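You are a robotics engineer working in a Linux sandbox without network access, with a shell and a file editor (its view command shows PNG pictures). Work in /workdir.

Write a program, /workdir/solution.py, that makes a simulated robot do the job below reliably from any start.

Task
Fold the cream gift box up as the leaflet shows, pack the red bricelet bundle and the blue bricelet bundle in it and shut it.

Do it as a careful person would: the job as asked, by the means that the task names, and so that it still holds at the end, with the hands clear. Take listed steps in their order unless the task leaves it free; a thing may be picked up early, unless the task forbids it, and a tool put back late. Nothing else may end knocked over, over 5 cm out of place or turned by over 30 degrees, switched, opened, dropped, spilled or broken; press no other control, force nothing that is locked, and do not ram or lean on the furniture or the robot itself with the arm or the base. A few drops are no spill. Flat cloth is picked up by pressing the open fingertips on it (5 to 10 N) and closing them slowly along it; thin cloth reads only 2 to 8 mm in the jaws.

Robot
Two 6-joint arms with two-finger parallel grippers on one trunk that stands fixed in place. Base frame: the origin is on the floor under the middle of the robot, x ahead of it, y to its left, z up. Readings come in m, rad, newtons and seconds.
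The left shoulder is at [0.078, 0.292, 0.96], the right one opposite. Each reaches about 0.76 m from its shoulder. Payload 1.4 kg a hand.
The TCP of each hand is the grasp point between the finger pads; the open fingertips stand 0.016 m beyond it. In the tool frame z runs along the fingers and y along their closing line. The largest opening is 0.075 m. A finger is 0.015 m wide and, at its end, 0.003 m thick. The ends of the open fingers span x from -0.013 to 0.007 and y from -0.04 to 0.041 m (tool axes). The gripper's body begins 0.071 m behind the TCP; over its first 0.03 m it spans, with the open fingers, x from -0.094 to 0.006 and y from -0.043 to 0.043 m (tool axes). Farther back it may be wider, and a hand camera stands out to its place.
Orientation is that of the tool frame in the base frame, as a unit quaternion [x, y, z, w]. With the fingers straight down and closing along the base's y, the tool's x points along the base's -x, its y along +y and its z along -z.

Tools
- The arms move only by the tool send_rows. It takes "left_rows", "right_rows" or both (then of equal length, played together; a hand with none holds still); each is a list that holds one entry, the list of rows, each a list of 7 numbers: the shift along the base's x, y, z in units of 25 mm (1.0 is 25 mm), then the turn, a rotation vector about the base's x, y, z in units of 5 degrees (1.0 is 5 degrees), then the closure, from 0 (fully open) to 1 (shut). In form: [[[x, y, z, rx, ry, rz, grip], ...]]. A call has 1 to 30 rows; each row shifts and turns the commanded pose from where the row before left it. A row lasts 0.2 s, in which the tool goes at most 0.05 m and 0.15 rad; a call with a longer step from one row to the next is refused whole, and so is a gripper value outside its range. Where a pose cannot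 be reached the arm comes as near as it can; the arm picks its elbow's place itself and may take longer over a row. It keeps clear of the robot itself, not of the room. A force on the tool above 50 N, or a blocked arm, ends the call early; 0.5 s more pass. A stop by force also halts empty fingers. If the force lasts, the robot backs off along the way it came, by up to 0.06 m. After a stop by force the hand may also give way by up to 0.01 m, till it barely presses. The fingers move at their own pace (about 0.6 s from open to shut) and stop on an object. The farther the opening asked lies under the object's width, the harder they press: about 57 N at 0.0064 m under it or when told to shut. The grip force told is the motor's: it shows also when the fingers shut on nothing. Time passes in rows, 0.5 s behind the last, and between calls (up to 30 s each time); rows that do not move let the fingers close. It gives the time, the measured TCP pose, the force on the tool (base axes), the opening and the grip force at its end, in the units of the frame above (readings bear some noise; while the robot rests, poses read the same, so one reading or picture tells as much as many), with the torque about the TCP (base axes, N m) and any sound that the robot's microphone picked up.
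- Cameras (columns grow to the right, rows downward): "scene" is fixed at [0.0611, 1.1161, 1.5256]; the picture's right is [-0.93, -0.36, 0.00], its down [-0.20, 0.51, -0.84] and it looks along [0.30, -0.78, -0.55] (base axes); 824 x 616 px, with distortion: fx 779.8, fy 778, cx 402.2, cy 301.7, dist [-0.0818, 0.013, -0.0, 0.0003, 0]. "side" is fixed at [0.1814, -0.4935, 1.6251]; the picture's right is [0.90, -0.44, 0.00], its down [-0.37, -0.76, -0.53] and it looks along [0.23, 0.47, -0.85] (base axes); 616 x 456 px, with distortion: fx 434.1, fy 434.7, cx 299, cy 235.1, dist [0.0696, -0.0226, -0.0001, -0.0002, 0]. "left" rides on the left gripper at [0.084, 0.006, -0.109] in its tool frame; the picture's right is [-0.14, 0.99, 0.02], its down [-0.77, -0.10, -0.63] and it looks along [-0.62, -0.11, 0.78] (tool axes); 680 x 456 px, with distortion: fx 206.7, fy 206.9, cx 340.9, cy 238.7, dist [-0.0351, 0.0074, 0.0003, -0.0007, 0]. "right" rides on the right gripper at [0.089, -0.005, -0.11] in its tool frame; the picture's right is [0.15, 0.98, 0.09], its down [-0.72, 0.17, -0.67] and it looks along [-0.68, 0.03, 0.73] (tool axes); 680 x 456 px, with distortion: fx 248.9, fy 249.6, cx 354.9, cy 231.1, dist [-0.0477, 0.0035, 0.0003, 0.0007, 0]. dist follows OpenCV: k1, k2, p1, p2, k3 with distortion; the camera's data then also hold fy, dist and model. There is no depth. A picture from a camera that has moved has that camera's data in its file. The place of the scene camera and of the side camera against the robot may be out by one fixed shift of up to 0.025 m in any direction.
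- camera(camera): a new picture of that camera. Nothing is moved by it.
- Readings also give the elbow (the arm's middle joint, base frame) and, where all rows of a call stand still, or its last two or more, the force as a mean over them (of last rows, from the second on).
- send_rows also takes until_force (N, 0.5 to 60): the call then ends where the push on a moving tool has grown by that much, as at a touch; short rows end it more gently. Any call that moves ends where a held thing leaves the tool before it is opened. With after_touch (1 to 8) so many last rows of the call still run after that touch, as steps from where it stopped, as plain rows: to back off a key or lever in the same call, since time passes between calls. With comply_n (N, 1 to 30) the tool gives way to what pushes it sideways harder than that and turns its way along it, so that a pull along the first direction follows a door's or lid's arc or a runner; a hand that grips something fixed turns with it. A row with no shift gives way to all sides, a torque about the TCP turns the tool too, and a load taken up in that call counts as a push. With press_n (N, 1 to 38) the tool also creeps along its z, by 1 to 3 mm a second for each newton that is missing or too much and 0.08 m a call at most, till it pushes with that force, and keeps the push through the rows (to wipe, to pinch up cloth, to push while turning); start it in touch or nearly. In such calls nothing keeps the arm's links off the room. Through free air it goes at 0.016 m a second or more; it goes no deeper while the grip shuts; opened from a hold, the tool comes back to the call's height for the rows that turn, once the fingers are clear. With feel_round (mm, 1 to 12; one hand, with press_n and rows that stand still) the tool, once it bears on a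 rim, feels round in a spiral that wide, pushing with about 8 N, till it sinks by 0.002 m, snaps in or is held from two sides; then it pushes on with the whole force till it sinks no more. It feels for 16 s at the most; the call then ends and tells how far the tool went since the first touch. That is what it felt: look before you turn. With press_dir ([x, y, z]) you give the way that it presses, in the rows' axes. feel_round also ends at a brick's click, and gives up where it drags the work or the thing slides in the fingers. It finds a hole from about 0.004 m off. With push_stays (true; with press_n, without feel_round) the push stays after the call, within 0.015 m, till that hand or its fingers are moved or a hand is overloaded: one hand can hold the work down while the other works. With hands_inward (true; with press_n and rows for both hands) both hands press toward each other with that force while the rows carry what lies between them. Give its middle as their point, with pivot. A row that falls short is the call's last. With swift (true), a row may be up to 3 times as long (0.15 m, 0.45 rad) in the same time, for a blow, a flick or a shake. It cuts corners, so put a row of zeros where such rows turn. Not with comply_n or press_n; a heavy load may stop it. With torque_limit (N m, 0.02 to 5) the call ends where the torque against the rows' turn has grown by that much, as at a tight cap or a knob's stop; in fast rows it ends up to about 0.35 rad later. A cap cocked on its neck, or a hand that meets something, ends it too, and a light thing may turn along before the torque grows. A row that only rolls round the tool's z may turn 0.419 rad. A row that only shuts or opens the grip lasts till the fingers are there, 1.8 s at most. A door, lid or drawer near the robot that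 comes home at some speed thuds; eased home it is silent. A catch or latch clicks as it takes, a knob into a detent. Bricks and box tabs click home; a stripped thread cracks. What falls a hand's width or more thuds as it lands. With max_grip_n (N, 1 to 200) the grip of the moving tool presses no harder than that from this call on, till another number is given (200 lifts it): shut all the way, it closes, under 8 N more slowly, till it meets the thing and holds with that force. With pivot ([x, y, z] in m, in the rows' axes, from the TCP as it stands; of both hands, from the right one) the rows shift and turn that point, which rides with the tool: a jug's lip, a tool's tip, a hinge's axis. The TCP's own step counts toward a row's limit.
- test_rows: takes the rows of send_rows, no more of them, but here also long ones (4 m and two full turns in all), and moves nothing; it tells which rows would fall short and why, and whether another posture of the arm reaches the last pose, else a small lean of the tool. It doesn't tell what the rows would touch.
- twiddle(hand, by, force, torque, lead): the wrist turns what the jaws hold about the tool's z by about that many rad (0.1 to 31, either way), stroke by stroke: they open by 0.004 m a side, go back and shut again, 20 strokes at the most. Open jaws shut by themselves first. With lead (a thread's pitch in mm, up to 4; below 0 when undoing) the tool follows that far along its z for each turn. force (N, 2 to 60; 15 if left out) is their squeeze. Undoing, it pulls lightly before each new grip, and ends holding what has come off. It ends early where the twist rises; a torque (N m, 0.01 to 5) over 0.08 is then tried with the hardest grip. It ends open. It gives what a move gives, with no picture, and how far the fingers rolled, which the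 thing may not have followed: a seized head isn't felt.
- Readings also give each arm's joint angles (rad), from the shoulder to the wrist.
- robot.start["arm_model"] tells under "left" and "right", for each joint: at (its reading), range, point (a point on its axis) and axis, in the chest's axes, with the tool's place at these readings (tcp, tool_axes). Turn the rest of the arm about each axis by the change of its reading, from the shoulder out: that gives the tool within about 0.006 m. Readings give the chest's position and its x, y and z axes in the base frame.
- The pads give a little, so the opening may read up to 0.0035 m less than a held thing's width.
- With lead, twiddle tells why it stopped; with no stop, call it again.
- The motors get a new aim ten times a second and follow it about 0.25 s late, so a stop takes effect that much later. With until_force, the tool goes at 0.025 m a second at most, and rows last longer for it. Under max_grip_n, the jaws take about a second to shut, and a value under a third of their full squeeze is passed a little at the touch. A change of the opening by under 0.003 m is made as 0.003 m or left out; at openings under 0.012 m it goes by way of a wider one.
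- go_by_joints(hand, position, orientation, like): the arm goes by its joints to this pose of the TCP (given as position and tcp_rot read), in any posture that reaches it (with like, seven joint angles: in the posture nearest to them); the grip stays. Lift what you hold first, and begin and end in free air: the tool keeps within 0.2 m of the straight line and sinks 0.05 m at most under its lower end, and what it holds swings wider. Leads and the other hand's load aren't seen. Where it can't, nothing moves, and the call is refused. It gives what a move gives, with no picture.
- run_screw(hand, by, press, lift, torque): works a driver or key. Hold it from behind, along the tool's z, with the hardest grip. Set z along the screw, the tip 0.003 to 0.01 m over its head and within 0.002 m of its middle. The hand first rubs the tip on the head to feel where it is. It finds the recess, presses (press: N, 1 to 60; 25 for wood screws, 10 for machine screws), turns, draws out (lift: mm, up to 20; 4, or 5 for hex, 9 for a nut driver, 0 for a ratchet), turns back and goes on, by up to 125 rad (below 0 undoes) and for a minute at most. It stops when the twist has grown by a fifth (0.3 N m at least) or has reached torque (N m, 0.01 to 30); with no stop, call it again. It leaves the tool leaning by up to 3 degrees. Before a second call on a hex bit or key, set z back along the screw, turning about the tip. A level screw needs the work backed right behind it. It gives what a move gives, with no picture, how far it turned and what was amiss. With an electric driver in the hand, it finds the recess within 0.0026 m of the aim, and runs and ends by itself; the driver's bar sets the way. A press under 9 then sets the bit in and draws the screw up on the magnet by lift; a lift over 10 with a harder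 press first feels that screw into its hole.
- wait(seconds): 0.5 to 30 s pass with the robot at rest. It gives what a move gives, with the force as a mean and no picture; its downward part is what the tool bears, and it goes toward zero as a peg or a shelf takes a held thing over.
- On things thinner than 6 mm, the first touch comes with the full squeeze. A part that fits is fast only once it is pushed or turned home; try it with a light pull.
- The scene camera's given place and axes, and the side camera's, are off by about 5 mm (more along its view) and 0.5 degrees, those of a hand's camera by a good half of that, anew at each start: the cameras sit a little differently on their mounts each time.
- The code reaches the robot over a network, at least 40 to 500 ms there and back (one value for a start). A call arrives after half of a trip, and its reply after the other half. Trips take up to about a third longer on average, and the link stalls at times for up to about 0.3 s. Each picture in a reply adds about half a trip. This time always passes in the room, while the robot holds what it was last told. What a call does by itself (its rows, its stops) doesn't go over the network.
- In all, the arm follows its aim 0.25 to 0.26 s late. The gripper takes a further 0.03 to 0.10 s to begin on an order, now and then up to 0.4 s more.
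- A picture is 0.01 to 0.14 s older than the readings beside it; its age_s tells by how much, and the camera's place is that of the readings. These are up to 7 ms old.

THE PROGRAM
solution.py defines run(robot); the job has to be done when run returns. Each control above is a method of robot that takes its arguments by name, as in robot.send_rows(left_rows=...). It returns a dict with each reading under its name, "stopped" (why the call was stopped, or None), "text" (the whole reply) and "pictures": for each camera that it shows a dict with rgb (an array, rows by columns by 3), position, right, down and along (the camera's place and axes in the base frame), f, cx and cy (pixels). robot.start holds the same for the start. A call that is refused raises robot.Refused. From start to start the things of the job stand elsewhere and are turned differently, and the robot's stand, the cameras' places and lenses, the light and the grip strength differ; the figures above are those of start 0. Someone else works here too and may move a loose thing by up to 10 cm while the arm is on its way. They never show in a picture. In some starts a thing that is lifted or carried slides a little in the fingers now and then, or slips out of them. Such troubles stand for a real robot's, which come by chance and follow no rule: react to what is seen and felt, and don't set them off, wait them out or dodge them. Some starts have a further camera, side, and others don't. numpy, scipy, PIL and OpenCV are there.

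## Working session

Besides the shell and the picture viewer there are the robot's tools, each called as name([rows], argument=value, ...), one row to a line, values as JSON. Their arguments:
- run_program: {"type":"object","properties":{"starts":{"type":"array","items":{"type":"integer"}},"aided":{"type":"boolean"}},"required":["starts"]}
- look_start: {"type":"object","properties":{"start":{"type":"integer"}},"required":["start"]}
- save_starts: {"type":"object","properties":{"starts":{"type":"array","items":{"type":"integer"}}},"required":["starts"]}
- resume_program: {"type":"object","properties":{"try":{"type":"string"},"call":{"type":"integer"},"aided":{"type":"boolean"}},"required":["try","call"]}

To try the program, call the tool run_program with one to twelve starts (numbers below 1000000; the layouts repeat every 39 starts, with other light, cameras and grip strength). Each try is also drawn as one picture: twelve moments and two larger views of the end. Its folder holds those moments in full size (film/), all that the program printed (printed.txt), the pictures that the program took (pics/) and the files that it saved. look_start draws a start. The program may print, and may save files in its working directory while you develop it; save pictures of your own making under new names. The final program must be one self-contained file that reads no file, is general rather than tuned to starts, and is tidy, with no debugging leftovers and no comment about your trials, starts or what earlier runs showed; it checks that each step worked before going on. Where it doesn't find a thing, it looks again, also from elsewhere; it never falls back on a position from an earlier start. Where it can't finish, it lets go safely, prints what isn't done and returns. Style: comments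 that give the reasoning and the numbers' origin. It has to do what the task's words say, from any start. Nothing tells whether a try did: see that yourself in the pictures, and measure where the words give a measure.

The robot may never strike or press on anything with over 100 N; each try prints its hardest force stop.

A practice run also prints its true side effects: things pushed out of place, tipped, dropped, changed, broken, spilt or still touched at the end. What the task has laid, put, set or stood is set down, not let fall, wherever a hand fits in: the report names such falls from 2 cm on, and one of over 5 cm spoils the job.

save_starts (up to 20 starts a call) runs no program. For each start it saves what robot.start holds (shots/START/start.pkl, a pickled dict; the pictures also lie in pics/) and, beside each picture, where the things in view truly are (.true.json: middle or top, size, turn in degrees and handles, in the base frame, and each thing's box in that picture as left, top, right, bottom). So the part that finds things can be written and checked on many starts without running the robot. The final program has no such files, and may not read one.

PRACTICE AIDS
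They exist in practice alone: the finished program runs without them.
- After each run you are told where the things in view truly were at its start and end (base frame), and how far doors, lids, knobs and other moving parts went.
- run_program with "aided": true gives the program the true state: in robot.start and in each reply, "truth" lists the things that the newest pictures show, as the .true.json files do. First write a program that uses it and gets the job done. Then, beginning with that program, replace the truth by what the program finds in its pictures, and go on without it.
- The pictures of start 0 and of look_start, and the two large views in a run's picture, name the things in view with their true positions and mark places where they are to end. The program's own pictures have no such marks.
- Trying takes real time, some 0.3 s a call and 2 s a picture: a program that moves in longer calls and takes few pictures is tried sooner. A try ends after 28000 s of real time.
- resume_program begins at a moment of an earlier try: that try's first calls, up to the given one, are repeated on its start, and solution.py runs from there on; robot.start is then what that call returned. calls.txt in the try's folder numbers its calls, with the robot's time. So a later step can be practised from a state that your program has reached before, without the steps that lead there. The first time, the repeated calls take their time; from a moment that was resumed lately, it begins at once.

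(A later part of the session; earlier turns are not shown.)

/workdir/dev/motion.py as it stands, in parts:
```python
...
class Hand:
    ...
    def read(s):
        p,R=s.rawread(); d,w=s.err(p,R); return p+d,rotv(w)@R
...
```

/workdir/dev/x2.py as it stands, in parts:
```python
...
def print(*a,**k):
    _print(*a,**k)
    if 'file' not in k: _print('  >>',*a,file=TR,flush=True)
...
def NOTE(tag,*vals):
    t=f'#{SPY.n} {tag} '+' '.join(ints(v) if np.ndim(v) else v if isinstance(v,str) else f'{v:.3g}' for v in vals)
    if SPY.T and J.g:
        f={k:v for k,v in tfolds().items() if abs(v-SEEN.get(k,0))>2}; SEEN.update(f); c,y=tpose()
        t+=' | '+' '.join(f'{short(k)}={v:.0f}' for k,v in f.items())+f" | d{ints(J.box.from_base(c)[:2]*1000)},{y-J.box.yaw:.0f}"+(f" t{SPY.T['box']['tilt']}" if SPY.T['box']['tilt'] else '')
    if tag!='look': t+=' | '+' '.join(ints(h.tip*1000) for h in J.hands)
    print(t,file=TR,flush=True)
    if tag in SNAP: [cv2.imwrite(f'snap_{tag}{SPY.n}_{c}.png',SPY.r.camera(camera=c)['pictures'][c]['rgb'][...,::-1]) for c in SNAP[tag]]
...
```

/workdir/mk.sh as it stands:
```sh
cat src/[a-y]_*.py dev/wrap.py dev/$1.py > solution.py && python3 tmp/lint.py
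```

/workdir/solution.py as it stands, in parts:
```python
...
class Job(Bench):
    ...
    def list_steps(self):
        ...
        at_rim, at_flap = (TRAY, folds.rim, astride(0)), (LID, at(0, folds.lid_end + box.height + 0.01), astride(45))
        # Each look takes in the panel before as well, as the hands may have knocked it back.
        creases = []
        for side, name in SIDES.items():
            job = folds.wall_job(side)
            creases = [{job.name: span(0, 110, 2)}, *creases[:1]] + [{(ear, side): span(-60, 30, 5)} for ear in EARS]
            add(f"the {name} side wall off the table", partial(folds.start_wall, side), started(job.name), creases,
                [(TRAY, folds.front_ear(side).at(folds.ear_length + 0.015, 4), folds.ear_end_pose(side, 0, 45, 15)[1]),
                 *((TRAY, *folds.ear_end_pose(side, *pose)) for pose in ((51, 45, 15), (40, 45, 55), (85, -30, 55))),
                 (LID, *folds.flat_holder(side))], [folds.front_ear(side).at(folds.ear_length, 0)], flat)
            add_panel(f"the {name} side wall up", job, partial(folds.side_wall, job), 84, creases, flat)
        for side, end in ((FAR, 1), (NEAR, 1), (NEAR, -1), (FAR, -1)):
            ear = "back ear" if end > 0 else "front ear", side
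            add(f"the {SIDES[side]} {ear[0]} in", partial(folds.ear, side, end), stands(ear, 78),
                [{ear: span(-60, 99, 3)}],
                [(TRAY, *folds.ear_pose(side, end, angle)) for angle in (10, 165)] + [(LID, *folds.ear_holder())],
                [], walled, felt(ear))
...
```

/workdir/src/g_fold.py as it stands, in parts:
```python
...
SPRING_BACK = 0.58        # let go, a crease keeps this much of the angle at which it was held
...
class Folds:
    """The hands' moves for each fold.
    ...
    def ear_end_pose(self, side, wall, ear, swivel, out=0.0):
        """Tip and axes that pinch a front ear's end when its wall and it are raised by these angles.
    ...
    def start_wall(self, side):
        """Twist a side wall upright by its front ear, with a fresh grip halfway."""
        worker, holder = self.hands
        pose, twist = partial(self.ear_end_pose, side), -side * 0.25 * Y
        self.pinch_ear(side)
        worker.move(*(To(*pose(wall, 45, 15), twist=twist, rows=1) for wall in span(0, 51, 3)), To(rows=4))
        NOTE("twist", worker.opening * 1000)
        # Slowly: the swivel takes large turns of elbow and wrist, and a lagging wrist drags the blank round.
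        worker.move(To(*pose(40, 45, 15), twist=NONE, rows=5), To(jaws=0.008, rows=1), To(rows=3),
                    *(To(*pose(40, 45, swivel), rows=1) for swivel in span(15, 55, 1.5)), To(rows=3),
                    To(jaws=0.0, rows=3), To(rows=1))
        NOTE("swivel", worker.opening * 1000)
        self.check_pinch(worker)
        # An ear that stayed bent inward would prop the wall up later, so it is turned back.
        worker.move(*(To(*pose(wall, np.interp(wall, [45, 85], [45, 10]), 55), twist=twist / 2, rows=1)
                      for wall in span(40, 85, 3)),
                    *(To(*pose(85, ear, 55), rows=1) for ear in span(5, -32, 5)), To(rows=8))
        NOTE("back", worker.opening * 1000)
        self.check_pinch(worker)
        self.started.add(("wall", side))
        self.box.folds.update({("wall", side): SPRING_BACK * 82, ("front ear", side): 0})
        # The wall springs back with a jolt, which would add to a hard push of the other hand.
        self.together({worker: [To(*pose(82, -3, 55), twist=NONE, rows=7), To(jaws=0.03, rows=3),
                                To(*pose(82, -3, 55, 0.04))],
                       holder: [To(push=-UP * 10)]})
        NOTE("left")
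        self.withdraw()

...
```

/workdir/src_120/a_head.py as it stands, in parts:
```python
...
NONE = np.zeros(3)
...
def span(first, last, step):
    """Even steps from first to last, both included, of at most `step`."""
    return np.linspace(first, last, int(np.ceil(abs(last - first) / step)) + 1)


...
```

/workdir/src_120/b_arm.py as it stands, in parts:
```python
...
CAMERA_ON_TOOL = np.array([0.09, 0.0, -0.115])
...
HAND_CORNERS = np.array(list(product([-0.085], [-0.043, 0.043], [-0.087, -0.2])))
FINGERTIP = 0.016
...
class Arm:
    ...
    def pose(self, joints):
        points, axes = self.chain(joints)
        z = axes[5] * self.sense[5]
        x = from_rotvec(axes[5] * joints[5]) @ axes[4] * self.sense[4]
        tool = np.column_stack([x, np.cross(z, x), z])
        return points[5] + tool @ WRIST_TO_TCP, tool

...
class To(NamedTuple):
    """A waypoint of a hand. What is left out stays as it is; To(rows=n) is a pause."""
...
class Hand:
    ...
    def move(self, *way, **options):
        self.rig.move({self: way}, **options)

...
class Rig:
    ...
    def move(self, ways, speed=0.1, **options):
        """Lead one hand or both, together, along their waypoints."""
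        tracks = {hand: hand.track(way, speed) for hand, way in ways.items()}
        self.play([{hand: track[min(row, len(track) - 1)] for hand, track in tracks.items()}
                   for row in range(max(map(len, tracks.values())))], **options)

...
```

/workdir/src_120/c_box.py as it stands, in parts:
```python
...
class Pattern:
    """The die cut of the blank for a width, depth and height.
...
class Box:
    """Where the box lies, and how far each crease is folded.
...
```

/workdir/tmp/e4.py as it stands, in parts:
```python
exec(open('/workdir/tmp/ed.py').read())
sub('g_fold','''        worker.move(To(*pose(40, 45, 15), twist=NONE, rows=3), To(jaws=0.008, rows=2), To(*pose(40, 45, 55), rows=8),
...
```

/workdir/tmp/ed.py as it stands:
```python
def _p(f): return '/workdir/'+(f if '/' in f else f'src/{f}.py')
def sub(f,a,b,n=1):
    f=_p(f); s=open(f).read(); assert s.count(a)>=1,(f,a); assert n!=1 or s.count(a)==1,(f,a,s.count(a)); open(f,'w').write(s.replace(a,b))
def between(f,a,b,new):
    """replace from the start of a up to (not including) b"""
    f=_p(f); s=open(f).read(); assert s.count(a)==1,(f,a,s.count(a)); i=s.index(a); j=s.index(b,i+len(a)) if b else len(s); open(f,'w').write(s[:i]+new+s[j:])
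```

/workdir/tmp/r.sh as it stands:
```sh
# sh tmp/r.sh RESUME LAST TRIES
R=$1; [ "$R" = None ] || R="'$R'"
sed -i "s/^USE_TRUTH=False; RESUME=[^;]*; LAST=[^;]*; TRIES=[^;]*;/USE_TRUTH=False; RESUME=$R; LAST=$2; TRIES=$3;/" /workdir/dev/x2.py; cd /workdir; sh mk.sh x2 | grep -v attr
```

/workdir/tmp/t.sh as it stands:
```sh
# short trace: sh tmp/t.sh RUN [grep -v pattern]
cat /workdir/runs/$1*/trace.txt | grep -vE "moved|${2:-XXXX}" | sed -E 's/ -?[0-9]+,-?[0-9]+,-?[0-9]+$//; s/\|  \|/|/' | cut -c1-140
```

```bash
cd /workdir; cp -r src src_122; cat > /tmp/p.py <<'E'
exec(open('/workdir/tmp/ed.py').read())
between('g_fold','        # Slowly: the swivel takes','        NOTE("swivel"','''        # The swivel takes large turns of elbow and wrist, so it goes slowly; the wall springs back meanwhile.
        rest = SPRING_BACK * 51
        worker.move(To(*pose(rest, 45, 15), twist=NONE, rows=6), To(jaws=0.014, rows=1), To(rows=3),
                    *(To(*pose(rest, 45, swivel), rows=1) for swivel in span(15, 55, 2)), To(rows=3),
                    To(jaws=0.0, rows=1), To(rows=4))
''')
sub('g_fold','for wall in span(40, 85, 3)','for wall in span(rest, 85, 3)')
E
python3 /tmp/p.py; sh tmp/r.sh 120_start51 3 2; python3 - <<'E'
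import sys; sys.path.insert(0,'/workdir')
import numpy as np
exec(''.join(open(f'/workdir/src/{f}.py').read() for f in ['a_head','b_arm','c_box','d_see','e_table','f_bench','g_fold']))
class B: pass
b=B(); b.rig=None; b.hands=None; b.box=Box(Pattern(0.14,0.16,0.05),NONE,0)
F=Folds(b)
for w in (40,30):
  for sw in (55,45,40):
    tip,axes=F.ear_end_pose(1,w,45,sw)
    print(w,sw,np.round(tip,3),np.round((tip+HAND_CORNERS@axes.T)[:,2],3),np.round((tip+axes@(CAMERA_ON_TOOL-[0,0,FINGERTIP]))[2],3),np.round(axes[:,2],2))
    tip,axes=F.ear_end_pose(-1,w,45,sw)
    print('  near',np.round((tip+HAND_CORNERS@axes.T)[:,2],3),np.round((tip+axes@(CAMERA_ON_TOOL-[0,0,FINGERTIP]))[2],3))
E
```

```text
40 55 [ 0.067 -0.1    0.027] [0.077 0.172 0.124 0.219] 0.135 [-0.28  0.46 -0.84]
  near [0.089 0.182 0.136 0.229] 0.12
40 45 [ 0.068 -0.099  0.027] [0.089 0.182 0.135 0.229] 0.121 [-0.13  0.55 -0.83]
  near [0.078 0.173 0.124 0.219] 0.135
40 40 [ 0.069 -0.098  0.027] [0.093 0.185 0.14  0.231] 0.112 [-0.05  0.59 -0.81]
  near [0.071 0.166 0.118 0.213] 0.142
30 55 [ 0.071 -0.1    0.027] [0.057 0.145 0.109 0.197] 0.141 [-0.42  0.46 -0.78]
  near [0.09  0.173 0.142 0.225] 0.097
30 45 [ 0.073 -0.099  0.027] [0.069 0.159 0.122 0.211] 0.13 [-0.27  0.55 -0.79]
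  near [0.081 0.169 0.134 0.222] 0.114
30 40 [ 0.074 -0.098  0.027] [0.075 0.164 0.128 0.217] 0.123 [-0.19  0.59 -0.79]
  near [0.077 0.165 0.129 0.218] 0.121
```

```bash
cd /workdir; diff -r src src_122; grep -n "^USE_TRUTH" solution.py; grep -n "rest = SPRING_BACK \* 51" solution.py; ls runs | tail -3
```

```text
diff -r src/g_fold.py src_122/g_fold.py
244,248c244,247
<         # The swivel takes large turns of elbow and wrist, so it goes slowly; the wall springs back meanwhile.
<         rest = SPRING_BACK * 51
<         worker.move(To(*pose(rest, 45, 15), twist=NONE, rows=6), To(jaws=0.014, rows=1), To(rows=3),
<                     *(To(*pose(rest, 45, swivel), rows=1) for swivel in span(15, 55, 2)), To(rows=3),
<                     To(jaws=0.0, rows=1), To(rows=4))
---
>         # Slowly: the swivel takes large turns of elbow and wrist, and a lagging wrist drags the blank round.
>         worker.move(To(*pose(40, 45, 15), twist=NONE, rows=5), To(jaws=0.008, rows=1), To(rows=3),
>                     *(To(*pose(40, 45, swivel), rows=1) for swivel in span(15, 55, 1.5)), To(rows=3),
>                     To(jaws=0.0, rows=3), To(rows=1))
253c252
<                       for wall in span(rest, 85, 3)),
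---
>                       for wall in span(40, 85, 3)),
2422:USE_TRUTH=False; RESUME='120_start51'; LAST=3; TRIES=2; SNAP={}
1517:        rest = SPRING_BACK * 51
120_start56
121_start51
122_start51
```

```bash
cd /workdir; python3 - <<'E'
exec(open('/workdir/tmp/ed.py').read())
sub('h_job','(40, 45, 55)','(30, 45, 55)')
E
sh tmp/r.sh 120_start51 3 2; grep -c "(30, 45, 55)" solution.py
```

```text
1
```

resume_program(try="120_start51", call=173, aided=true)

```text
start 51: the program ran to its end; ended at 516 s after 41 calls; force stops 0; side effects: none; picture: runs/123_start51/film.png
truly, at the start (base frame, m): cream gift box middle [0.456, 0.023, 0.75], turned 4.0 degrees; bricelet bundle middle [0.434, 0.487, 0.761], turned 99.0 degrees; cream gift box inside top [0.456, 0.024, 0.752], turned 4.0 degrees; bricelet bundle middle [0.65, -0.177, 0.761], turned -147.0 degrees; cream gift box lid flap middle [0.434, 0.328, 0.75], turned to 0.0 degrees (shut 90.0, open 0.0); cream gift box left lid wing middle [0.347, 0.227, 0.75], turned to 0.0 degrees (shut 90.0, open 0.0); cream gift box lid middle [0.441, 0.231, 0.75], turned to 0.0 degrees (shut 90.0, open 0.0); cream gift box left front ear middle [0.361, -0.094, 0.75], turned to -0.0 degrees (shut 90.0, open 0.0); cream gift box inner wall middle [0.468, -0.136, 0.75], turned to 0.0 degrees (shut 90.0, open 0.0); cream gift box wall top middle [0.466, -0.11, 0.75], turned to -0.0 degrees (shut 90.0, open 0.0); cream gift box front wall middle [0.464, -0.084, 0.75], turned to -0.0 degrees (shut 90.0, open 0.0); cream gift box left back ear middle [0.345, 0.121, 0.75], turned to 0.0 degrees (shut 90.0, open 0.0)
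truly, at the end (base frame, m): cream gift box middle [0.356, 0.074, 0.75], turned -8.0 degrees; bricelet bundle middle [0.434, 0.487, 0.761], turned 99.0 degrees; cream gift box inside top [0.356, 0.076, 0.752], turned -8.0 degrees; bricelet bundle middle [0.501, -0.474, 0.761], turned -163.0 degrees; cream gift box lid flap middle [0.401, 0.377, 0.75], turned to 0.0 degrees (shut 90.0, open 0.0); cream gift box left lid wing middle [0.294, 0.297, 0.75], turned to 0.0 degrees (shut 90.0, open 0.0); cream gift box lid middle [0.386, 0.281, 0.75], turned to -0.2 degrees (shut 90.0, open 0.0); cream gift box left back ear middle [0.273, 0.187, 0.773], turned to -41.7 degrees (shut 90.0, open 0.0); cream gift box right lid wing middle [0.479, 0.27, 0.75], turned to 0.0 degrees (shut 90.0, open 0.0); cream gift box back wall middle [0.371, 0.18, 0.75], turned to 0.2 degrees (shut 90.0, open 0.0); cream gift box right back ear middle [0.466, 0.165, 0.767], turned to 1.0 degrees (shut 90.0, open 0.0); cream gift box left side middle [0.276, 0.086, 0.773], turned to 89.0 degrees (shut 90.0, open 0.0); cream gift box right side middle [0.451, 0.06, 0.767], turned to 47.8 degrees (shut 90.0, open 0.0); cream gift box inner wall middle [0.333, -0.083, 0.751], turned to -0.0 degrees (shut 90.0, open 0.0); cream gift box right front ear middle [0.434, -0.048, 0.768], turned to 3.0 degrees (shut 90.0, open 0.0)
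truly, parts that move: cream gift box lid flap turns from 90 (shut) to 0 (open) degrees: 0 at the start, 0 to 0 on the way, 0 at the end; cream gift box left lid wing turns from 90 (shut) to 0 (open) degrees: 0 at the start, 0 to 0 on the way, 0 at the end; cream gift box lid turns from 90 (shut) to 0 (open) degrees: 0 at the start, -0.3 to 0 on the way, -0.2 at the end; cream gift box left front ear turns from 90 (shut) to 0 (open) degrees: -0 at the start, -41.9 to -0 on the way, -41.8 at the end; cream gift box inner wall turns from 90 (shut) to 0 (open) degrees: 0 at the start, 0 to 0 on the way, -0 at the end; cream gift box wall top turns from 90 (shut) to 0 (open) degrees: -0 at the start, -0 to -0 on the way, 0 at the end; cream gift box front wall turns from 90 (shut) to 0 (open) degrees: -0 at the start, -0 to 0.3 on the way, 0.3 at the end; cream gift box left back ear turns from 90 (shut) to 0 (open) degrees: 0 at the start, -41.8 to 0 on the way, -41.7 at the end
STOP at 3
```

```bash
cd /workdir; sh tmp/t.sh 123
```

```text
== 2 the far side wall off the table #173
#177 led 0,0,0 0.00164 | nW=89 nFE=-42 nBE=-42 | d-104,37,-13 t1 | -192,-455,201
#188 look q0.32 357,81,-11 | d3,-2,1
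#192 down  | d3,-2,1 | 100,-154,-4
#194 scoop 40.5 0.949 | fFE=38 | d3,-1,1 | 100,-123,32
#196 before  | fFE=15 | d3,-2,1 | 101,-155,2
#197 pinch 2 | fFE=45 | d3,-2,1 | 100,-104,21
#198 twist 2 | fW=49 | d1,-4,-1 | 72,-107,23
#200 swivel 2 | fW=30 | d5,-4,2 | 81,-113,31
#202 back 2 | fW=86 fFE=-30 | d5,-4,2 | 109,-118,8
#203 left  | fW=48 fFE=3 | d5,-4,2 | 91,-147,41
#214 look q0.34 359,78,-9 fW~48 nW~94 fFE~0 fBE~0 | d2,-2,1
  >> STOP at 3
```

```bash
cd /workdir; cp -r src src_123; cat src/c_box.py src/d_see.py
```

```text
# --------------------------------------------------------------------------------------
# The box
# --------------------------------------------------------------------------------------

NEAR, FAR = -1, 1
SIDES = {NEAR: "near", FAR: "far"}
CARD = 0.003    # thickness of the card
RIM = 0.0068    # the strip between the front wall and the inner wall


class Panel(NamedTuple):
    parent: object
    hinge: np.ndarray      # a point on its crease, in the flat blank
    out: np.ndarray        # from the crease into the panel
    corners: np.ndarray


class Pattern:
    """The die cut of the blank for a width, depth and height.

    Box frame: the origin is under the middle of the floor, y points to the lid, x along the
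    front wall. The allowances, in mm, are read off rectified pictures of the flat blank.
    """

    def __init__(self, width, depth, height):
        self.size = np.array([width, depth, height])
        w, d, h = self.size * [500, 500, 1000]
        ear = d - 3.2
        front_ear, back_ear = -ear - 0.72 * w, ear + h + 6
        rim, inner = -d - h, -d - h - RIM * 1000
        end = inner - h + 2
        lid, flap, wing = d + h, 3 * d + h - 10, w - 4.4
        wing_edge = wing + h - 8.5
        wall_cut = [(w + h, -ear), (w + h, ear)]
        front_ear_cut = [(w + 4, front_ear), (w + h - 13, front_ear),
                         (w + h - 2, front_ear + 20), (w + h - 2, -ear)]
        back_ear_cut = [(w + h - 2, ear), (w + h - 2, back_ear - 20),
                        (w + h - 13, back_ear), (w + 4, back_ear)]
        inner_cut = [(w - 4.5, end), (w - 2, inner)]
        wing_cut = [(wing, lid), ((wing + wing_edge) / 2, lid + 17), (wing_edge, lid + h),
                    (wing_edge, flap - 21), (wing, flap - 7)]
        flap_cut = [(wing - 3, flap), (wing - 16, flap + h - 9)]
        tab_cut = [(0.34 * w, end), (0.35 * w, end - 3), (0.75 * w, end - 3), (0.76 * w, end)]

        def metres(points):
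            return np.c_[np.array(points) / 1000, np.full(len(points), CARD / 2)]

        def whole(half):
            return metres(half + [(-x, y) for x, y in half[::-1]])

        def across(parent, y, half):
            return Panel(parent, metres([(0, y)])[0], LEFT * np.sign(y), whole(half))

        self.outline = whole(tab_cut + inner_cut + [(w - 2, rim), (w + 4, rim)] + front_ear_cut
                             + wall_cut + back_ear_cut + wing_cut + [(wing, flap)] + flap_cut)
        self.panels = {
            "floor": Panel(None, NONE, LEFT, whole([(w, -d), (w, d)])),
            "front": across("floor", -d, [(w - 2, rim), (w - 2, -d)]),
            "rim": across("front", rim, [(w - 2, inner), (w - 2, rim)]),
            "inner": across("rim", inner, inner_cut),
            "back": across("floor", d, [(w - 2, d), (w - 2, lid)]),
            "lid": across("back", lid, [(wing, lid), (wing, flap)]),
            "flap": across("lid", flap, flap_cut)}
        for side in (NEAR, FAR):
            flip = np.array([side, 1, 1])
            for name, parent, hinge, out, corners in (
                    ("wall", "floor", (w, 0), AHEAD, [(w, -ear)] + wall_cut + [(w, ear)]),
                    ("front ear", ("wall", side), (w, -ear), -LEFT, [(w + 4, -ear)] + front_ear_cut),
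                    ("back ear", ("wall", side), (w, ear), LEFT, back_ear_cut + [(w + 4, ear)]),
                    ("wing", "lid", (wing, lid), AHEAD, wing_cut)):
                self.panels[name, side] = Panel(
                    parent, metres([hinge])[0] * flip, out * flip, (metres(corners) * flip)[::side])


def edge_stations(corners, step=0.006):
    """Weights that give evenly spread points on a polygon's longer sides, and their directions."""
    points, directions = [], []
    ends = np.eye(len(corners))
    for first, second in zip(ends, np.roll(ends, -1, axis=0)):
        length = norm((second - first) @ corners)
        count = int(length / step) - 1
        for part in np.arange(1, count + 1) / (count + 1) if count > 0 else ():
            points.append(first + (second - first) * part)
            directions.append((second - first) / length)
    return np.array(points), np.array(directions)


class Box:
    """Where the box lies, and how far each crease is folded.

    The blank is symmetric, so x may always point away from the robot: with the lid to the
    robot's right (`way` is -1) the box frame is the mirror image of the one with it to the left.
    """

    def __init__(self, pattern, centre, yaw):
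        self.pattern, self.centre = pattern, centre
        self.width, self.depth, self.height = pattern.size
        self.way = 1 if cos(yaw) > 0 else -1
        self.yaw = wrapped(yaw, 180)
        self.folds = dict.fromkeys(pattern.panels, 0.0)
        self.stations = {name: [weights @ panel.corners for weights in edge_stations(panel.corners, 0.008)]
                         for name, panel in pattern.panels.items()}

    def axes_at(self, yaw):
        return yawed(yaw) * [1, self.way, 1]

    @property
    def axes(self):
        return self.axes_at(self.yaw)

    @property
    def lid_angle(self):
        """0 while the lid lies open on the table, 180 when it is shut."""
        return self.folds["back"] + self.folds["lid"]

    def to_base(self, points):
        return points @ self.axes.T + self.centre

    def from_base(self, points):
        return (points - self.centre) @ self.axes

    def frames(self, folds):
        """Turn and shift of each panel from the flat; any fold may be an array of angles."""
        frames = {None: (np.eye(3)[None], NONE[None, None])}
        for name, panel in self.pattern.panels.items():
            turn, shift = frames[panel.parent]
            own = tipped(np.outer(folds[name], panel.out)) @ turn
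            frames[name] = own, shift + panel.hinge[None] @ (turn - own)
        del frames[None]
        return frames

    def edges(self, frames):
        """Points on all edges and creases, and their directions, in the box frame."""
        count = max(len(turn) for turn, _ in frames.values())
        stack = np.zeros((count, 1, 1))
        points = [stack + self.stations[name][0] @ turn + shift for name, (turn, shift) in frames.items()]
        directions = [stack + self.stations[name][1] @ turn for name, (turn, _) in frames.items()]
        return np.hstack(points), np.hstack(directions)

    def footprint(self):
        """Points on the table under the box's edges, in the box frame."""
        return level(self.edges(self.frames(self.folds))[0][0, ::2])

    def in_sight(self, frames, points, eye):
        """Which of these points no panel hides from the eye."""
        seen = np.ones(points.shape[:-1], bool)
        for name, (turn, shift) in frames.items():
            corners = self.pattern.panels[name].corners
            flat, flat_eye = ((place - shift) @ turn.swapaxes(1, 2) - UP * CARD / 2
                              for place in (points, eye))
            behind = flat[..., 2] * np.sign(flat_eye[..., 2]) < -0.8 * CARD
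            flat, ray = flat[behind], (flat_eye - flat)[behind]
            crossing = flat - ray * flat[:, 2:] / ray[:, 2:]
            inward = np.cross(UP, np.roll(corners, -1, axis=0) - corners)
            seen[behind] &= np.any(crossing @ inward.T < dot(corners, inward), axis=1)
        return seen


class BoxHand:
    """A hand, led in the frame of the box."""

    def __init__(self, hand, box):
        self.hand, self.box = hand, box

    @property
    def tip(self):
        return self.box.from_base(self.hand.tip)

    @property
    def aim(self):
        return self.box.from_base(self.hand.aim)

    @property
    def opening(self):
        return self.hand.opening

    def to_base(self, point):
        box = self.box
        converters = dict(tip=box.to_base, axes=lambda axes: box.axes @ axes * [1, box.way, 1],
                          push=box.axes.dot, finger=box.axes.dot, twist=lambda twist: box.axes @ twist * box.way,
                          over=lambda height: height + box.centre[2])
        return point._replace(**{field: convert(getattr(point, field))
                                 for field, convert in converters.items() if getattr(point, field) is not None})

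    def move(self, *way, **options):
        self.hand.move(*map(self.to_base, way), **options)


# --------------------------------------------------------------------------------------
# Pictures
# --------------------------------------------------------------------------------------

CELL = 0.004
# The part of the room that the arms reach, as a map with rows along x and columns along y.
MAP = np.stack(np.meshgrid(np.arange(0.04, 0.9, CELL), np.arange(-0.8, 0.8, CELL), [0.0],
                           indexing="ij"), axis=-1)[:, :, 0]


def map_cells(points):
    """Rows and columns of the map for these points."""
    cells = np.rint((points[..., :2] - MAP[0, 0, :2]) / CELL).astype(int)
    return tuple(np.moveaxis(np.clip(cells, 0, np.array(MAP.shape[:2]) - 1), -1, 0))


def sample(image, pixels):
    """The image's values at these pixel positions; 0 outside it."""
    grid = pixels.reshape(len(pixels), -1, 2).astype(np.float32)
    values = cv2.remap(image, grid, None, cv2.INTER_LINEAR)
    return values.reshape(pixels.shape[:-1] + image.shape[2:])


class View:
    """A picture, freed of distortion, with the place of its camera."""

    def __init__(self, rig, name):
        self.name = name
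        reply = rig.robot.camera(camera=name)
        rig.reply = {**rig.reply, **reply}
        picture = reply["pictures"][name]
        self.focus = np.array([picture["f"], picture.get("fy", picture["f"])])
        self.middle = np.array([picture["cx"], picture["cy"]])
        lens = np.vstack([np.c_[np.diag(self.focus), self.middle], UP])
        distortion = np.array(picture.get("dist", np.zeros(5)), float)
        rgb = np.ascontiguousarray(picture["rgb"], np.uint8)
        self.rgb = cv2.undistort(rgb, lens, distortion)
        # On a log scale a step between two things is the same in any light.
        self.log = np.log(self.rgb + np.float32(12))
        self.origin = np.array(picture["position"], float)
        self.axes = Rotation.from_matrix(
            np.column_stack([picture[key] for key in ("right", "down", "along")])).as_matrix()
        self.hand = next((hand for hand in rig.hands if hand.name == name), None)
        if self.hand:
            tcp, axes = self.reading = self.hand.reading()
            self.on_tool = (self.origin - tcp) @ axes, axes.T @ self.axes
            self.place()
        elif name in rig.fixed_cameras:
            self.origin, self.axes = rig.fixed_cameras[name]
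        self.clear = self.clear_of(np.vstack([hand.balls() for hand in rig.hands]))
        self.clear *= cv2.undistort(np.ones_like(self.clear), lens, distortion)

    def place(self):
        """Put a hand's camera where it truly was, by what is known of the arm's errors."""
        tcp, axes = self.hand.corrected(*self.reading)
        self.origin = tcp + axes @ (self.on_tool[0] + self.hand.mount[:3])
        self.axes = axes @ from_rotvec(self.hand.mount[3:]) @ self.on_tool[1]

    def clear_of(self, balls):
        """1 for each pixel that looks past all the balls and the shoulder plate, else 0."""
        rows, columns = self.rgb.shape[:2]
        pixels = np.stack(np.meshgrid(np.arange(1.5, columns, 4), np.arange(1.5, rows, 4)), -1)
        offsets, radii = balls[:, :3] - self.origin, balls[:, 3]
        outside = norm(offsets) > radii + 0.025  # not the camera's own housing
        grazing = np.sqrt(norm(offsets[outside])**2 - radii[outside]**2)
        rays = self.rays(pixels)
        clear = np.all(rays @ offsets[outside].T < grazing, axis=-1)
        enter, leave = np.sort((SHOULDER_PLATE[:, None, None] - self.origin) / (rays + 1e-12), axis=0)
        clear &= np.maximum(enter.max(axis=-1), 0) > leave.min(axis=-1)
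        return cv2.resize(clear.astype(np.float32), (columns, rows))

    def rays(self, pixels):
        slopes = (pixels - self.middle) / self.focus
        return unit(slopes @ self.axes[:, :2].T + self.axes[:, 2])

    def project(self, points):
        local = (points - self.origin) @ self.axes
        return local[..., :2] / np.maximum(local[..., 2:], 1e-3) * self.focus + self.middle

    def shows(self, pixels):
        return sample(self.clear, pixels) > 0.99

    def from_above(self, height):
        """The picture laid on the map at this height, and the cells that it shows."""
        pixels = self.project(MAP + UP * height)
        return sample(self.log, pixels), self.shows(pixels)

    def crossings(self, points, directions):
        """Pixels of points on edges, and the unit steps in the picture across these edges."""
        pixels = self.project(points)
        along = unit(self.project(points + directions * 0.001) - pixels)
        return pixels, along[..., ::-1] * [-1, 1]

    def edge_field(self, blur):
        """For each pixel, how clear an edge runs there (0 to 1), at twice the angle of its step.

        Doubling the angle makes light-to-dark and dark-to-light alike: the shade on a wall
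        may be either.
        """
        along_x, along_y = (cv2.Sobel(self.log, cv2.CV_32F, *order, scale=1 / 8)
                            for order in ((1, 0), (0, 1)))
        xx, yy, xy = (cv2.GaussianBlur(dot(a, b), (0, 0), 0.7)
                      for a, b in ((along_x, along_x), (along_y, along_y), (along_x, along_y)))
        # Grain and wood figure make steps of some 2 % a pixel, edges of 10 % and more.
        field = np.dstack([xx - yy, 2 * xy]) / (xx + yy + 0.08**2)[..., None]
        return cv2.GaussianBlur(field, (0, 0), blur)

    def edge_evidence(self, field, points, directions):
        """How well the picture bears out an edge at each point, and whether it shows the point."""
        pixels, across = self.crossings(points, directions)
        x, y = across[..., 0], across[..., 1]
        shown = self.shows(pixels)
        return dot(sample(field, pixels), np.stack([x * x - y * y, 2 * x * y], -1)) * shown, shown


def slopes_of(image, shown, blur):
    """Steps per cell along x and y in a map, of the shown cells only."""
    inner = cv2.erode(shown.astype(np.uint8), np.ones((3, 3)))
    return [cv2.GaussianBlur((slope.T * inner.T).T, (0, 0), blur)
            for slope in np.gradient(image, axis=(0, 1))]


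def blank_scores(view, pattern, height, yaws):
    """For each yaw and map cell: how much of the outline has a step from light to dark on it."""
    image, shown = view.from_above(height)
    along_x, along_y = slopes_of(image[..., 1], shown, 2.0)
    # Every clear step counts alike, whatever its strength. By Gauss's theorem the sum of the
    # steps round the outline is the sum of their divergence inside it.
    strength = np.hypot(along_x, along_y) + 0.04
    sinks = -np.gradient(along_x / strength, axis=0) - np.gradient(along_y / strength, axis=1)
    reach = int(norm(pattern.outline).max() / CELL) + 2
    girth = norm(pattern.outline - np.roll(pattern.outline, 1, axis=0)).sum() / CELL
    scores = []
    for yaw in yaws:
        shape = np.zeros((2 * reach + 1,) * 2, np.float32)
        corners = (pattern.outline @ yawed(yaw).T)[:, 1::-1] / CELL + reach
        cv2.fillPoly(shape, [np.rint(corners).astype(np.int32)], 1 / girth)
        scores.append(cv2.filter2D(sinks, -1, shape, borderType=cv2.BORDER_CONSTANT))
    return np.array(scores)


def search_blank(views, pattern, height, yaws, slack=0.0, around=None):
    """Place and yaw at which the flat blank best fits these views.

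    The views may disagree by `slack`; with `around`, only 6 cm round that place is searched.
    """
    total = 0
    blot = np.ones((2 * int(slack / CELL) + 1,) * 2, np.uint8)
    for view in views:
        scores = blank_scores(view, pattern, height, yaws)
        total = total + 0.1 * scores + 0.9 * np.array([cv2.dilate(score, blot) for score in scores])
    if around is not None:
        total = total * (norm(MAP - level(around)) < 0.06)
    index, *cell = np.unravel_index(total.argmax(), total.shape)
    return MAP[tuple(cell)] + UP * height, yaws[index]


def nearest_steps(view, points, directions, reach):
    """Along the outline: the strongest step from light to dark within `reach` pixels."""
    pixels, across = view.crossings(points, directions)
    offsets = np.arange(-reach - 2, reach + 2.1, 0.5)
    lines = pixels[:, None] + offsets[:, None] * across[:, None]
    green = sample(view.rgb[..., 1].astype(np.float32), lines)
    shown = view.shows(lines)
    drops = (green[:, :-4] - green[:, 4:]) * (shown[:, :-4] & shown[:, 4:])
    offsets = offsets[2:-2]
    best = 1 + (drops * np.exp(-0.5 * (offsets / reach)**2))[:, 1:-1].argmax(axis=1)
    before, peak, after = (drops[np.arange(len(best)), best + shift] for shift in (-1, 0, 1))
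    vertex = np.clip((before - after) / np.minimum(before - 2 * peak + after, -1e-6), -2, 2)
    found = (peak > 0.08 * green[np.arange(len(best)), best]) & (before > 0) & (after > 0)
    return found, pixels + (offsets[best] + vertex / 4)[:, None] * across, across


class Sighting:
    """How the flat blank lies before one camera, from its outline in that one picture."""

    SPREAD = [0.03] * 3 + [0.06] * 3  # m and rad: how far off an arm's readings may be

    def __init__(self, view, centre, yaw):
        self.view, self.origin, self.axes = view, view.origin, view.axes
        self.centre, self.turn = centre, yawed(yaw)
        self.nudge = np.zeros(6)

    def posed(self, points, nudge):
        return points @ (from_rotvec(nudge[3:]) @ self.turn).T + self.centre + nudge[:3]

    def misses(self, points, nudge):
        pixels = self.view.project(self.posed(points[self.found], nudge))
        return dot(pixels - self.steps[self.found], self.across[self.found])

    def settle(self, points, directions, reaches):
        for reach in reaches:
            posed = self.posed(points, self.nudge)
            self.found, self.steps, self.across = nearest_steps(
                self.view, posed, self.posed(points + directions, self.nudge) - posed, reach)
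            self.nudge, self.covariance = fit(lambda nudge: self.misses(points, nudge), np.zeros(6),
                                              self.SPREAD, reach / 5, start=self.nudge)
        hits = np.sum(np.abs(self.misses(points, self.nudge)) < 1.5)
        shown = self.view.shows(self.view.project(self.posed(points, self.nudge))).sum()
        self.quality = hits / max(shown, 0.5 * len(points))

    def own_size(self, stations, size):
        """Depth and height that suit this picture best; the width sets the scale."""
        def misses(values):
            return self.misses(stations @ Pattern(size[0], *values[6:]).outline, values[:6])
        start = np.r_[self.nudge, size[1:]]
        return np.r_[size[0], fit(misses, start, self.SPREAD + [0.01, 0.005], 1.0)[0][6:]]

    def camera(self, centre, yaw):
        """Place and axes that the camera must have if the blank truly lies so."""
        place, turn = self.in_camera()
        axes = yawed(yaw) @ turn.T
        return centre - axes @ place, axes

    def in_camera(self):
        return ((self.centre + self.nudge[:3] - self.origin) @ self.axes,
                self.axes.T @ from_rotvec(self.nudge[3:]) @ self.turn)


def sight_blank(views, pattern, centre, yaw, resize=True):
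    """Sightings of the blank in the views that show it well, and the proportions they agree on."""
    sightings = [Sighting(view, *search_blank([view], pattern, centre[2], yaw + span(-8, 8, 4),
                                              around=centre)) for view in views]
    stations, directions = edge_stations(pattern.outline)
    for reaches in ((20, 14, 8), (12, 8, 5), (8, 5, 3), (3,)):
        for sighting in sightings:
            sighting.settle(stations @ pattern.outline, directions @ pattern.outline, reaches)
        if resize and len(reaches) > 1:
            best = sorted(sightings, key=lambda s: s.quality)[len(sightings) // 2:]
            pattern = Pattern(*np.median([s.own_size(stations, pattern.size) for s in best], axis=0))
    return [sighting for sighting in sightings if sighting.quality > 0.65], pattern


def find_blank(views):
    """Rough place, yaw and pattern of the flat blank, or None if fewer than three views agree."""
    # An ordinary table's height and a box for 0.12 m biscuits only start the fits off.
    height, size = 0.74, np.array([0.165, 0.175, 0.05])
    rough = search_blank(views, Pattern(*size), height, np.arange(0, 360, 5), slack=0.016)[1]
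    best, found = 0, None
    # The blank looks much the same from either end, so both ways round are fitted closely.
    for wider, deeper, turn in product((0.95, 1.05), (0.95, 1.05), (0, 180)):
        pattern = Pattern(*size * [wider, deeper, 1])
        centre, yaw = search_blank(views, pattern, height, rough + turn + span(-5, 5, 5), slack=0.016)
        sightings, pattern = sight_blank(views, pattern, centre, yaw)
        quality = sum(sighting.quality for sighting in sightings)
        if len(sightings) >= 3 and quality > best:
            best, found = quality, (pattern, centre, yaw)
    return found


def calibrate(hands, sightings, centre, yaw):
    """Fit the arms' errors so that all sightings put the blank at one place on a level table.

    Gives that place, the yaw, the blank's true scale and how far the sightings still scatter.
    """
    # The task's figures: arms off by degrees and millimetres, cameras by 3 mm and 0.3 degrees.
    spread = [0.04] * 6 + [0.015] * 3 + [0.01] * 3 + [0.003] * 3 + [0.005] * 3
    spread = np.r_[0.05, 0.05, 0.05, 10, 0.1, spread, spread]
    # What this model of an arm cannot explain: 1.5 mm and 0.3 degrees.
    floor = np.diag([0.0015] * 3 + [0.005] * 3)**2
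    weights = [np.linalg.cholesky(np.linalg.inv(s.covariance + floor)).T for s in sightings]

    def disagreements(values):
        for hand, own in zip(hands, values[5:].reshape(2, -1)):
            hand.flaws, hand.mount = own[:12], own[12:]
        rows = []
        for sighting in sightings:
            view = sighting.view
            view.place()
            place, turn = sighting.in_camera()
            rows.append(np.r_[view.origin + view.axes @ place * values[4] - values[:3],
                              to_rotvec(view.axes @ turn @ yawed(-values[3]))])
        return np.array(rows)

    values, _ = fit(lambda values: np.einsum("nij,nj->ni", weights, disagreements(values)).ravel(),
                    np.r_[centre, yaw, 1, np.zeros(36)], spread, 1.0, rounds=12)
    return values[:3], values[3], values[4], np.median(norm(disagreements(values)[:, :3]))


class Tracker:
    """Fits the model of the partly folded box to the edges in a few pictures."""

    def __init__(self, box, views):
        self.box, self.views = box, views
        self.sharp = [view.edge_field(1.2) for view in views]
        self.soft = [view.edge_field(3.0) for view in views]

    def shift(self, reach, swing, step):
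        """Move the model to the best place within `reach` and the best yaw within `swing`."""
        box = self.box
        frames = box.frames(box.folds)
        points, directions = box.edges(frames)
        seen = [box.in_sight(frames, points, box.from_base(view.origin)) for view in self.views]
        fields, every = (self.soft, 3) if step > 0.003 else (self.sharp, 1)
        # Turning about the middle of the edges, which lie up to 0.2 m from it.
        middle = level(points[0].mean(axis=0))
        places = box.to_base(middle) + np.array(list(product(*[span(-reach, reach, step)] * 2, [0])))
        yaws = box.yaw + span(-swing, swing, np.degrees(step / 0.2))
        scores = np.array([sum(
            view.edge_evidence(field, places[:, None] + (points[own][::every] - middle) @ axes.T,
                               directions[own][::every] @ axes.T)[0].sum(axis=1)
            for view, field, own in zip(self.views, fields, seen)) for axes in box.axes_at(yaws)])
        yaw, place = np.unravel_index(scores.argmax(), scores.shape)
        box.yaw = yaws[yaw]
        box.centre = places[place] - box.axes @ middle

    def evidence(self, folds):
        """Summed evidence, and number of edge points in sight, for each set of folds."""
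        box = self.box
        frames = box.frames({**box.folds, **folds})
        points, directions = box.edges(frames)
        moving = np.ptp(points, axis=0).max(axis=-1) > 0.004
        total = count = 0
        for view, field in zip(self.views, self.sharp):
            placed, along = box.to_base(points), directions @ box.axes.T
            evidence, shown = view.edge_evidence(field, placed, along)
            seen = shown & box.in_sight(frames, points, box.from_base(view.origin))
            # An edge in the picture that a resting panel accounts for says nothing of a moving one.
            resting = ~moving & seen.any(axis=0)
            ends = placed[0, resting, None] + along[0, resting, None] * [[-0.006], [0.006]]
            taken = cv2.polylines(np.zeros_like(view.clear), list(view.project(ends).round().astype(np.int32)),
                                  False, 1, 4)
            seen &= ~moving | (sample(taken, view.project(placed)) < 0.5)
            total, count = total + (evidence * seen).sum(axis=1), count + seen.sum(axis=1)
        return total, count

    def bend(self, choices):
        """Set these creases to the best combination of the angles offered for them."""
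        grids = np.meshgrid(*choices.values())
        folds = {name: grid.ravel() for name, grid in zip(choices, grids)}
        total, count = self.evidence(folds)
        # An edge that ought to show but does not counts against; a hidden one says nothing.
        # Where the pictures leave it open, the angles that are expected win.
        unexpected = sum((angles - self.box.folds[name])**2 for name, angles in folds.items())
        best = np.argmax(total - 0.12 * count + 2 * np.exp(-unexpected / 20**2))
        self.box.folds.update({name: angles[best] for name, angles in folds.items()})

    def follow(self, reach, swing, creases):
        """Fit place and creases from coarse to fine. Gives how clearly the pictures bear them out."""
        self.shift(reach, swing, 0.005)
        for step in (0.002, 0.0007):
            self.shift(3 * step, np.degrees(3 * step / 0.2), step)
            for choices in creases:
                self.bend(choices)
        total, count = self.evidence({})
        return total[0] / max(count[0], 200)
```

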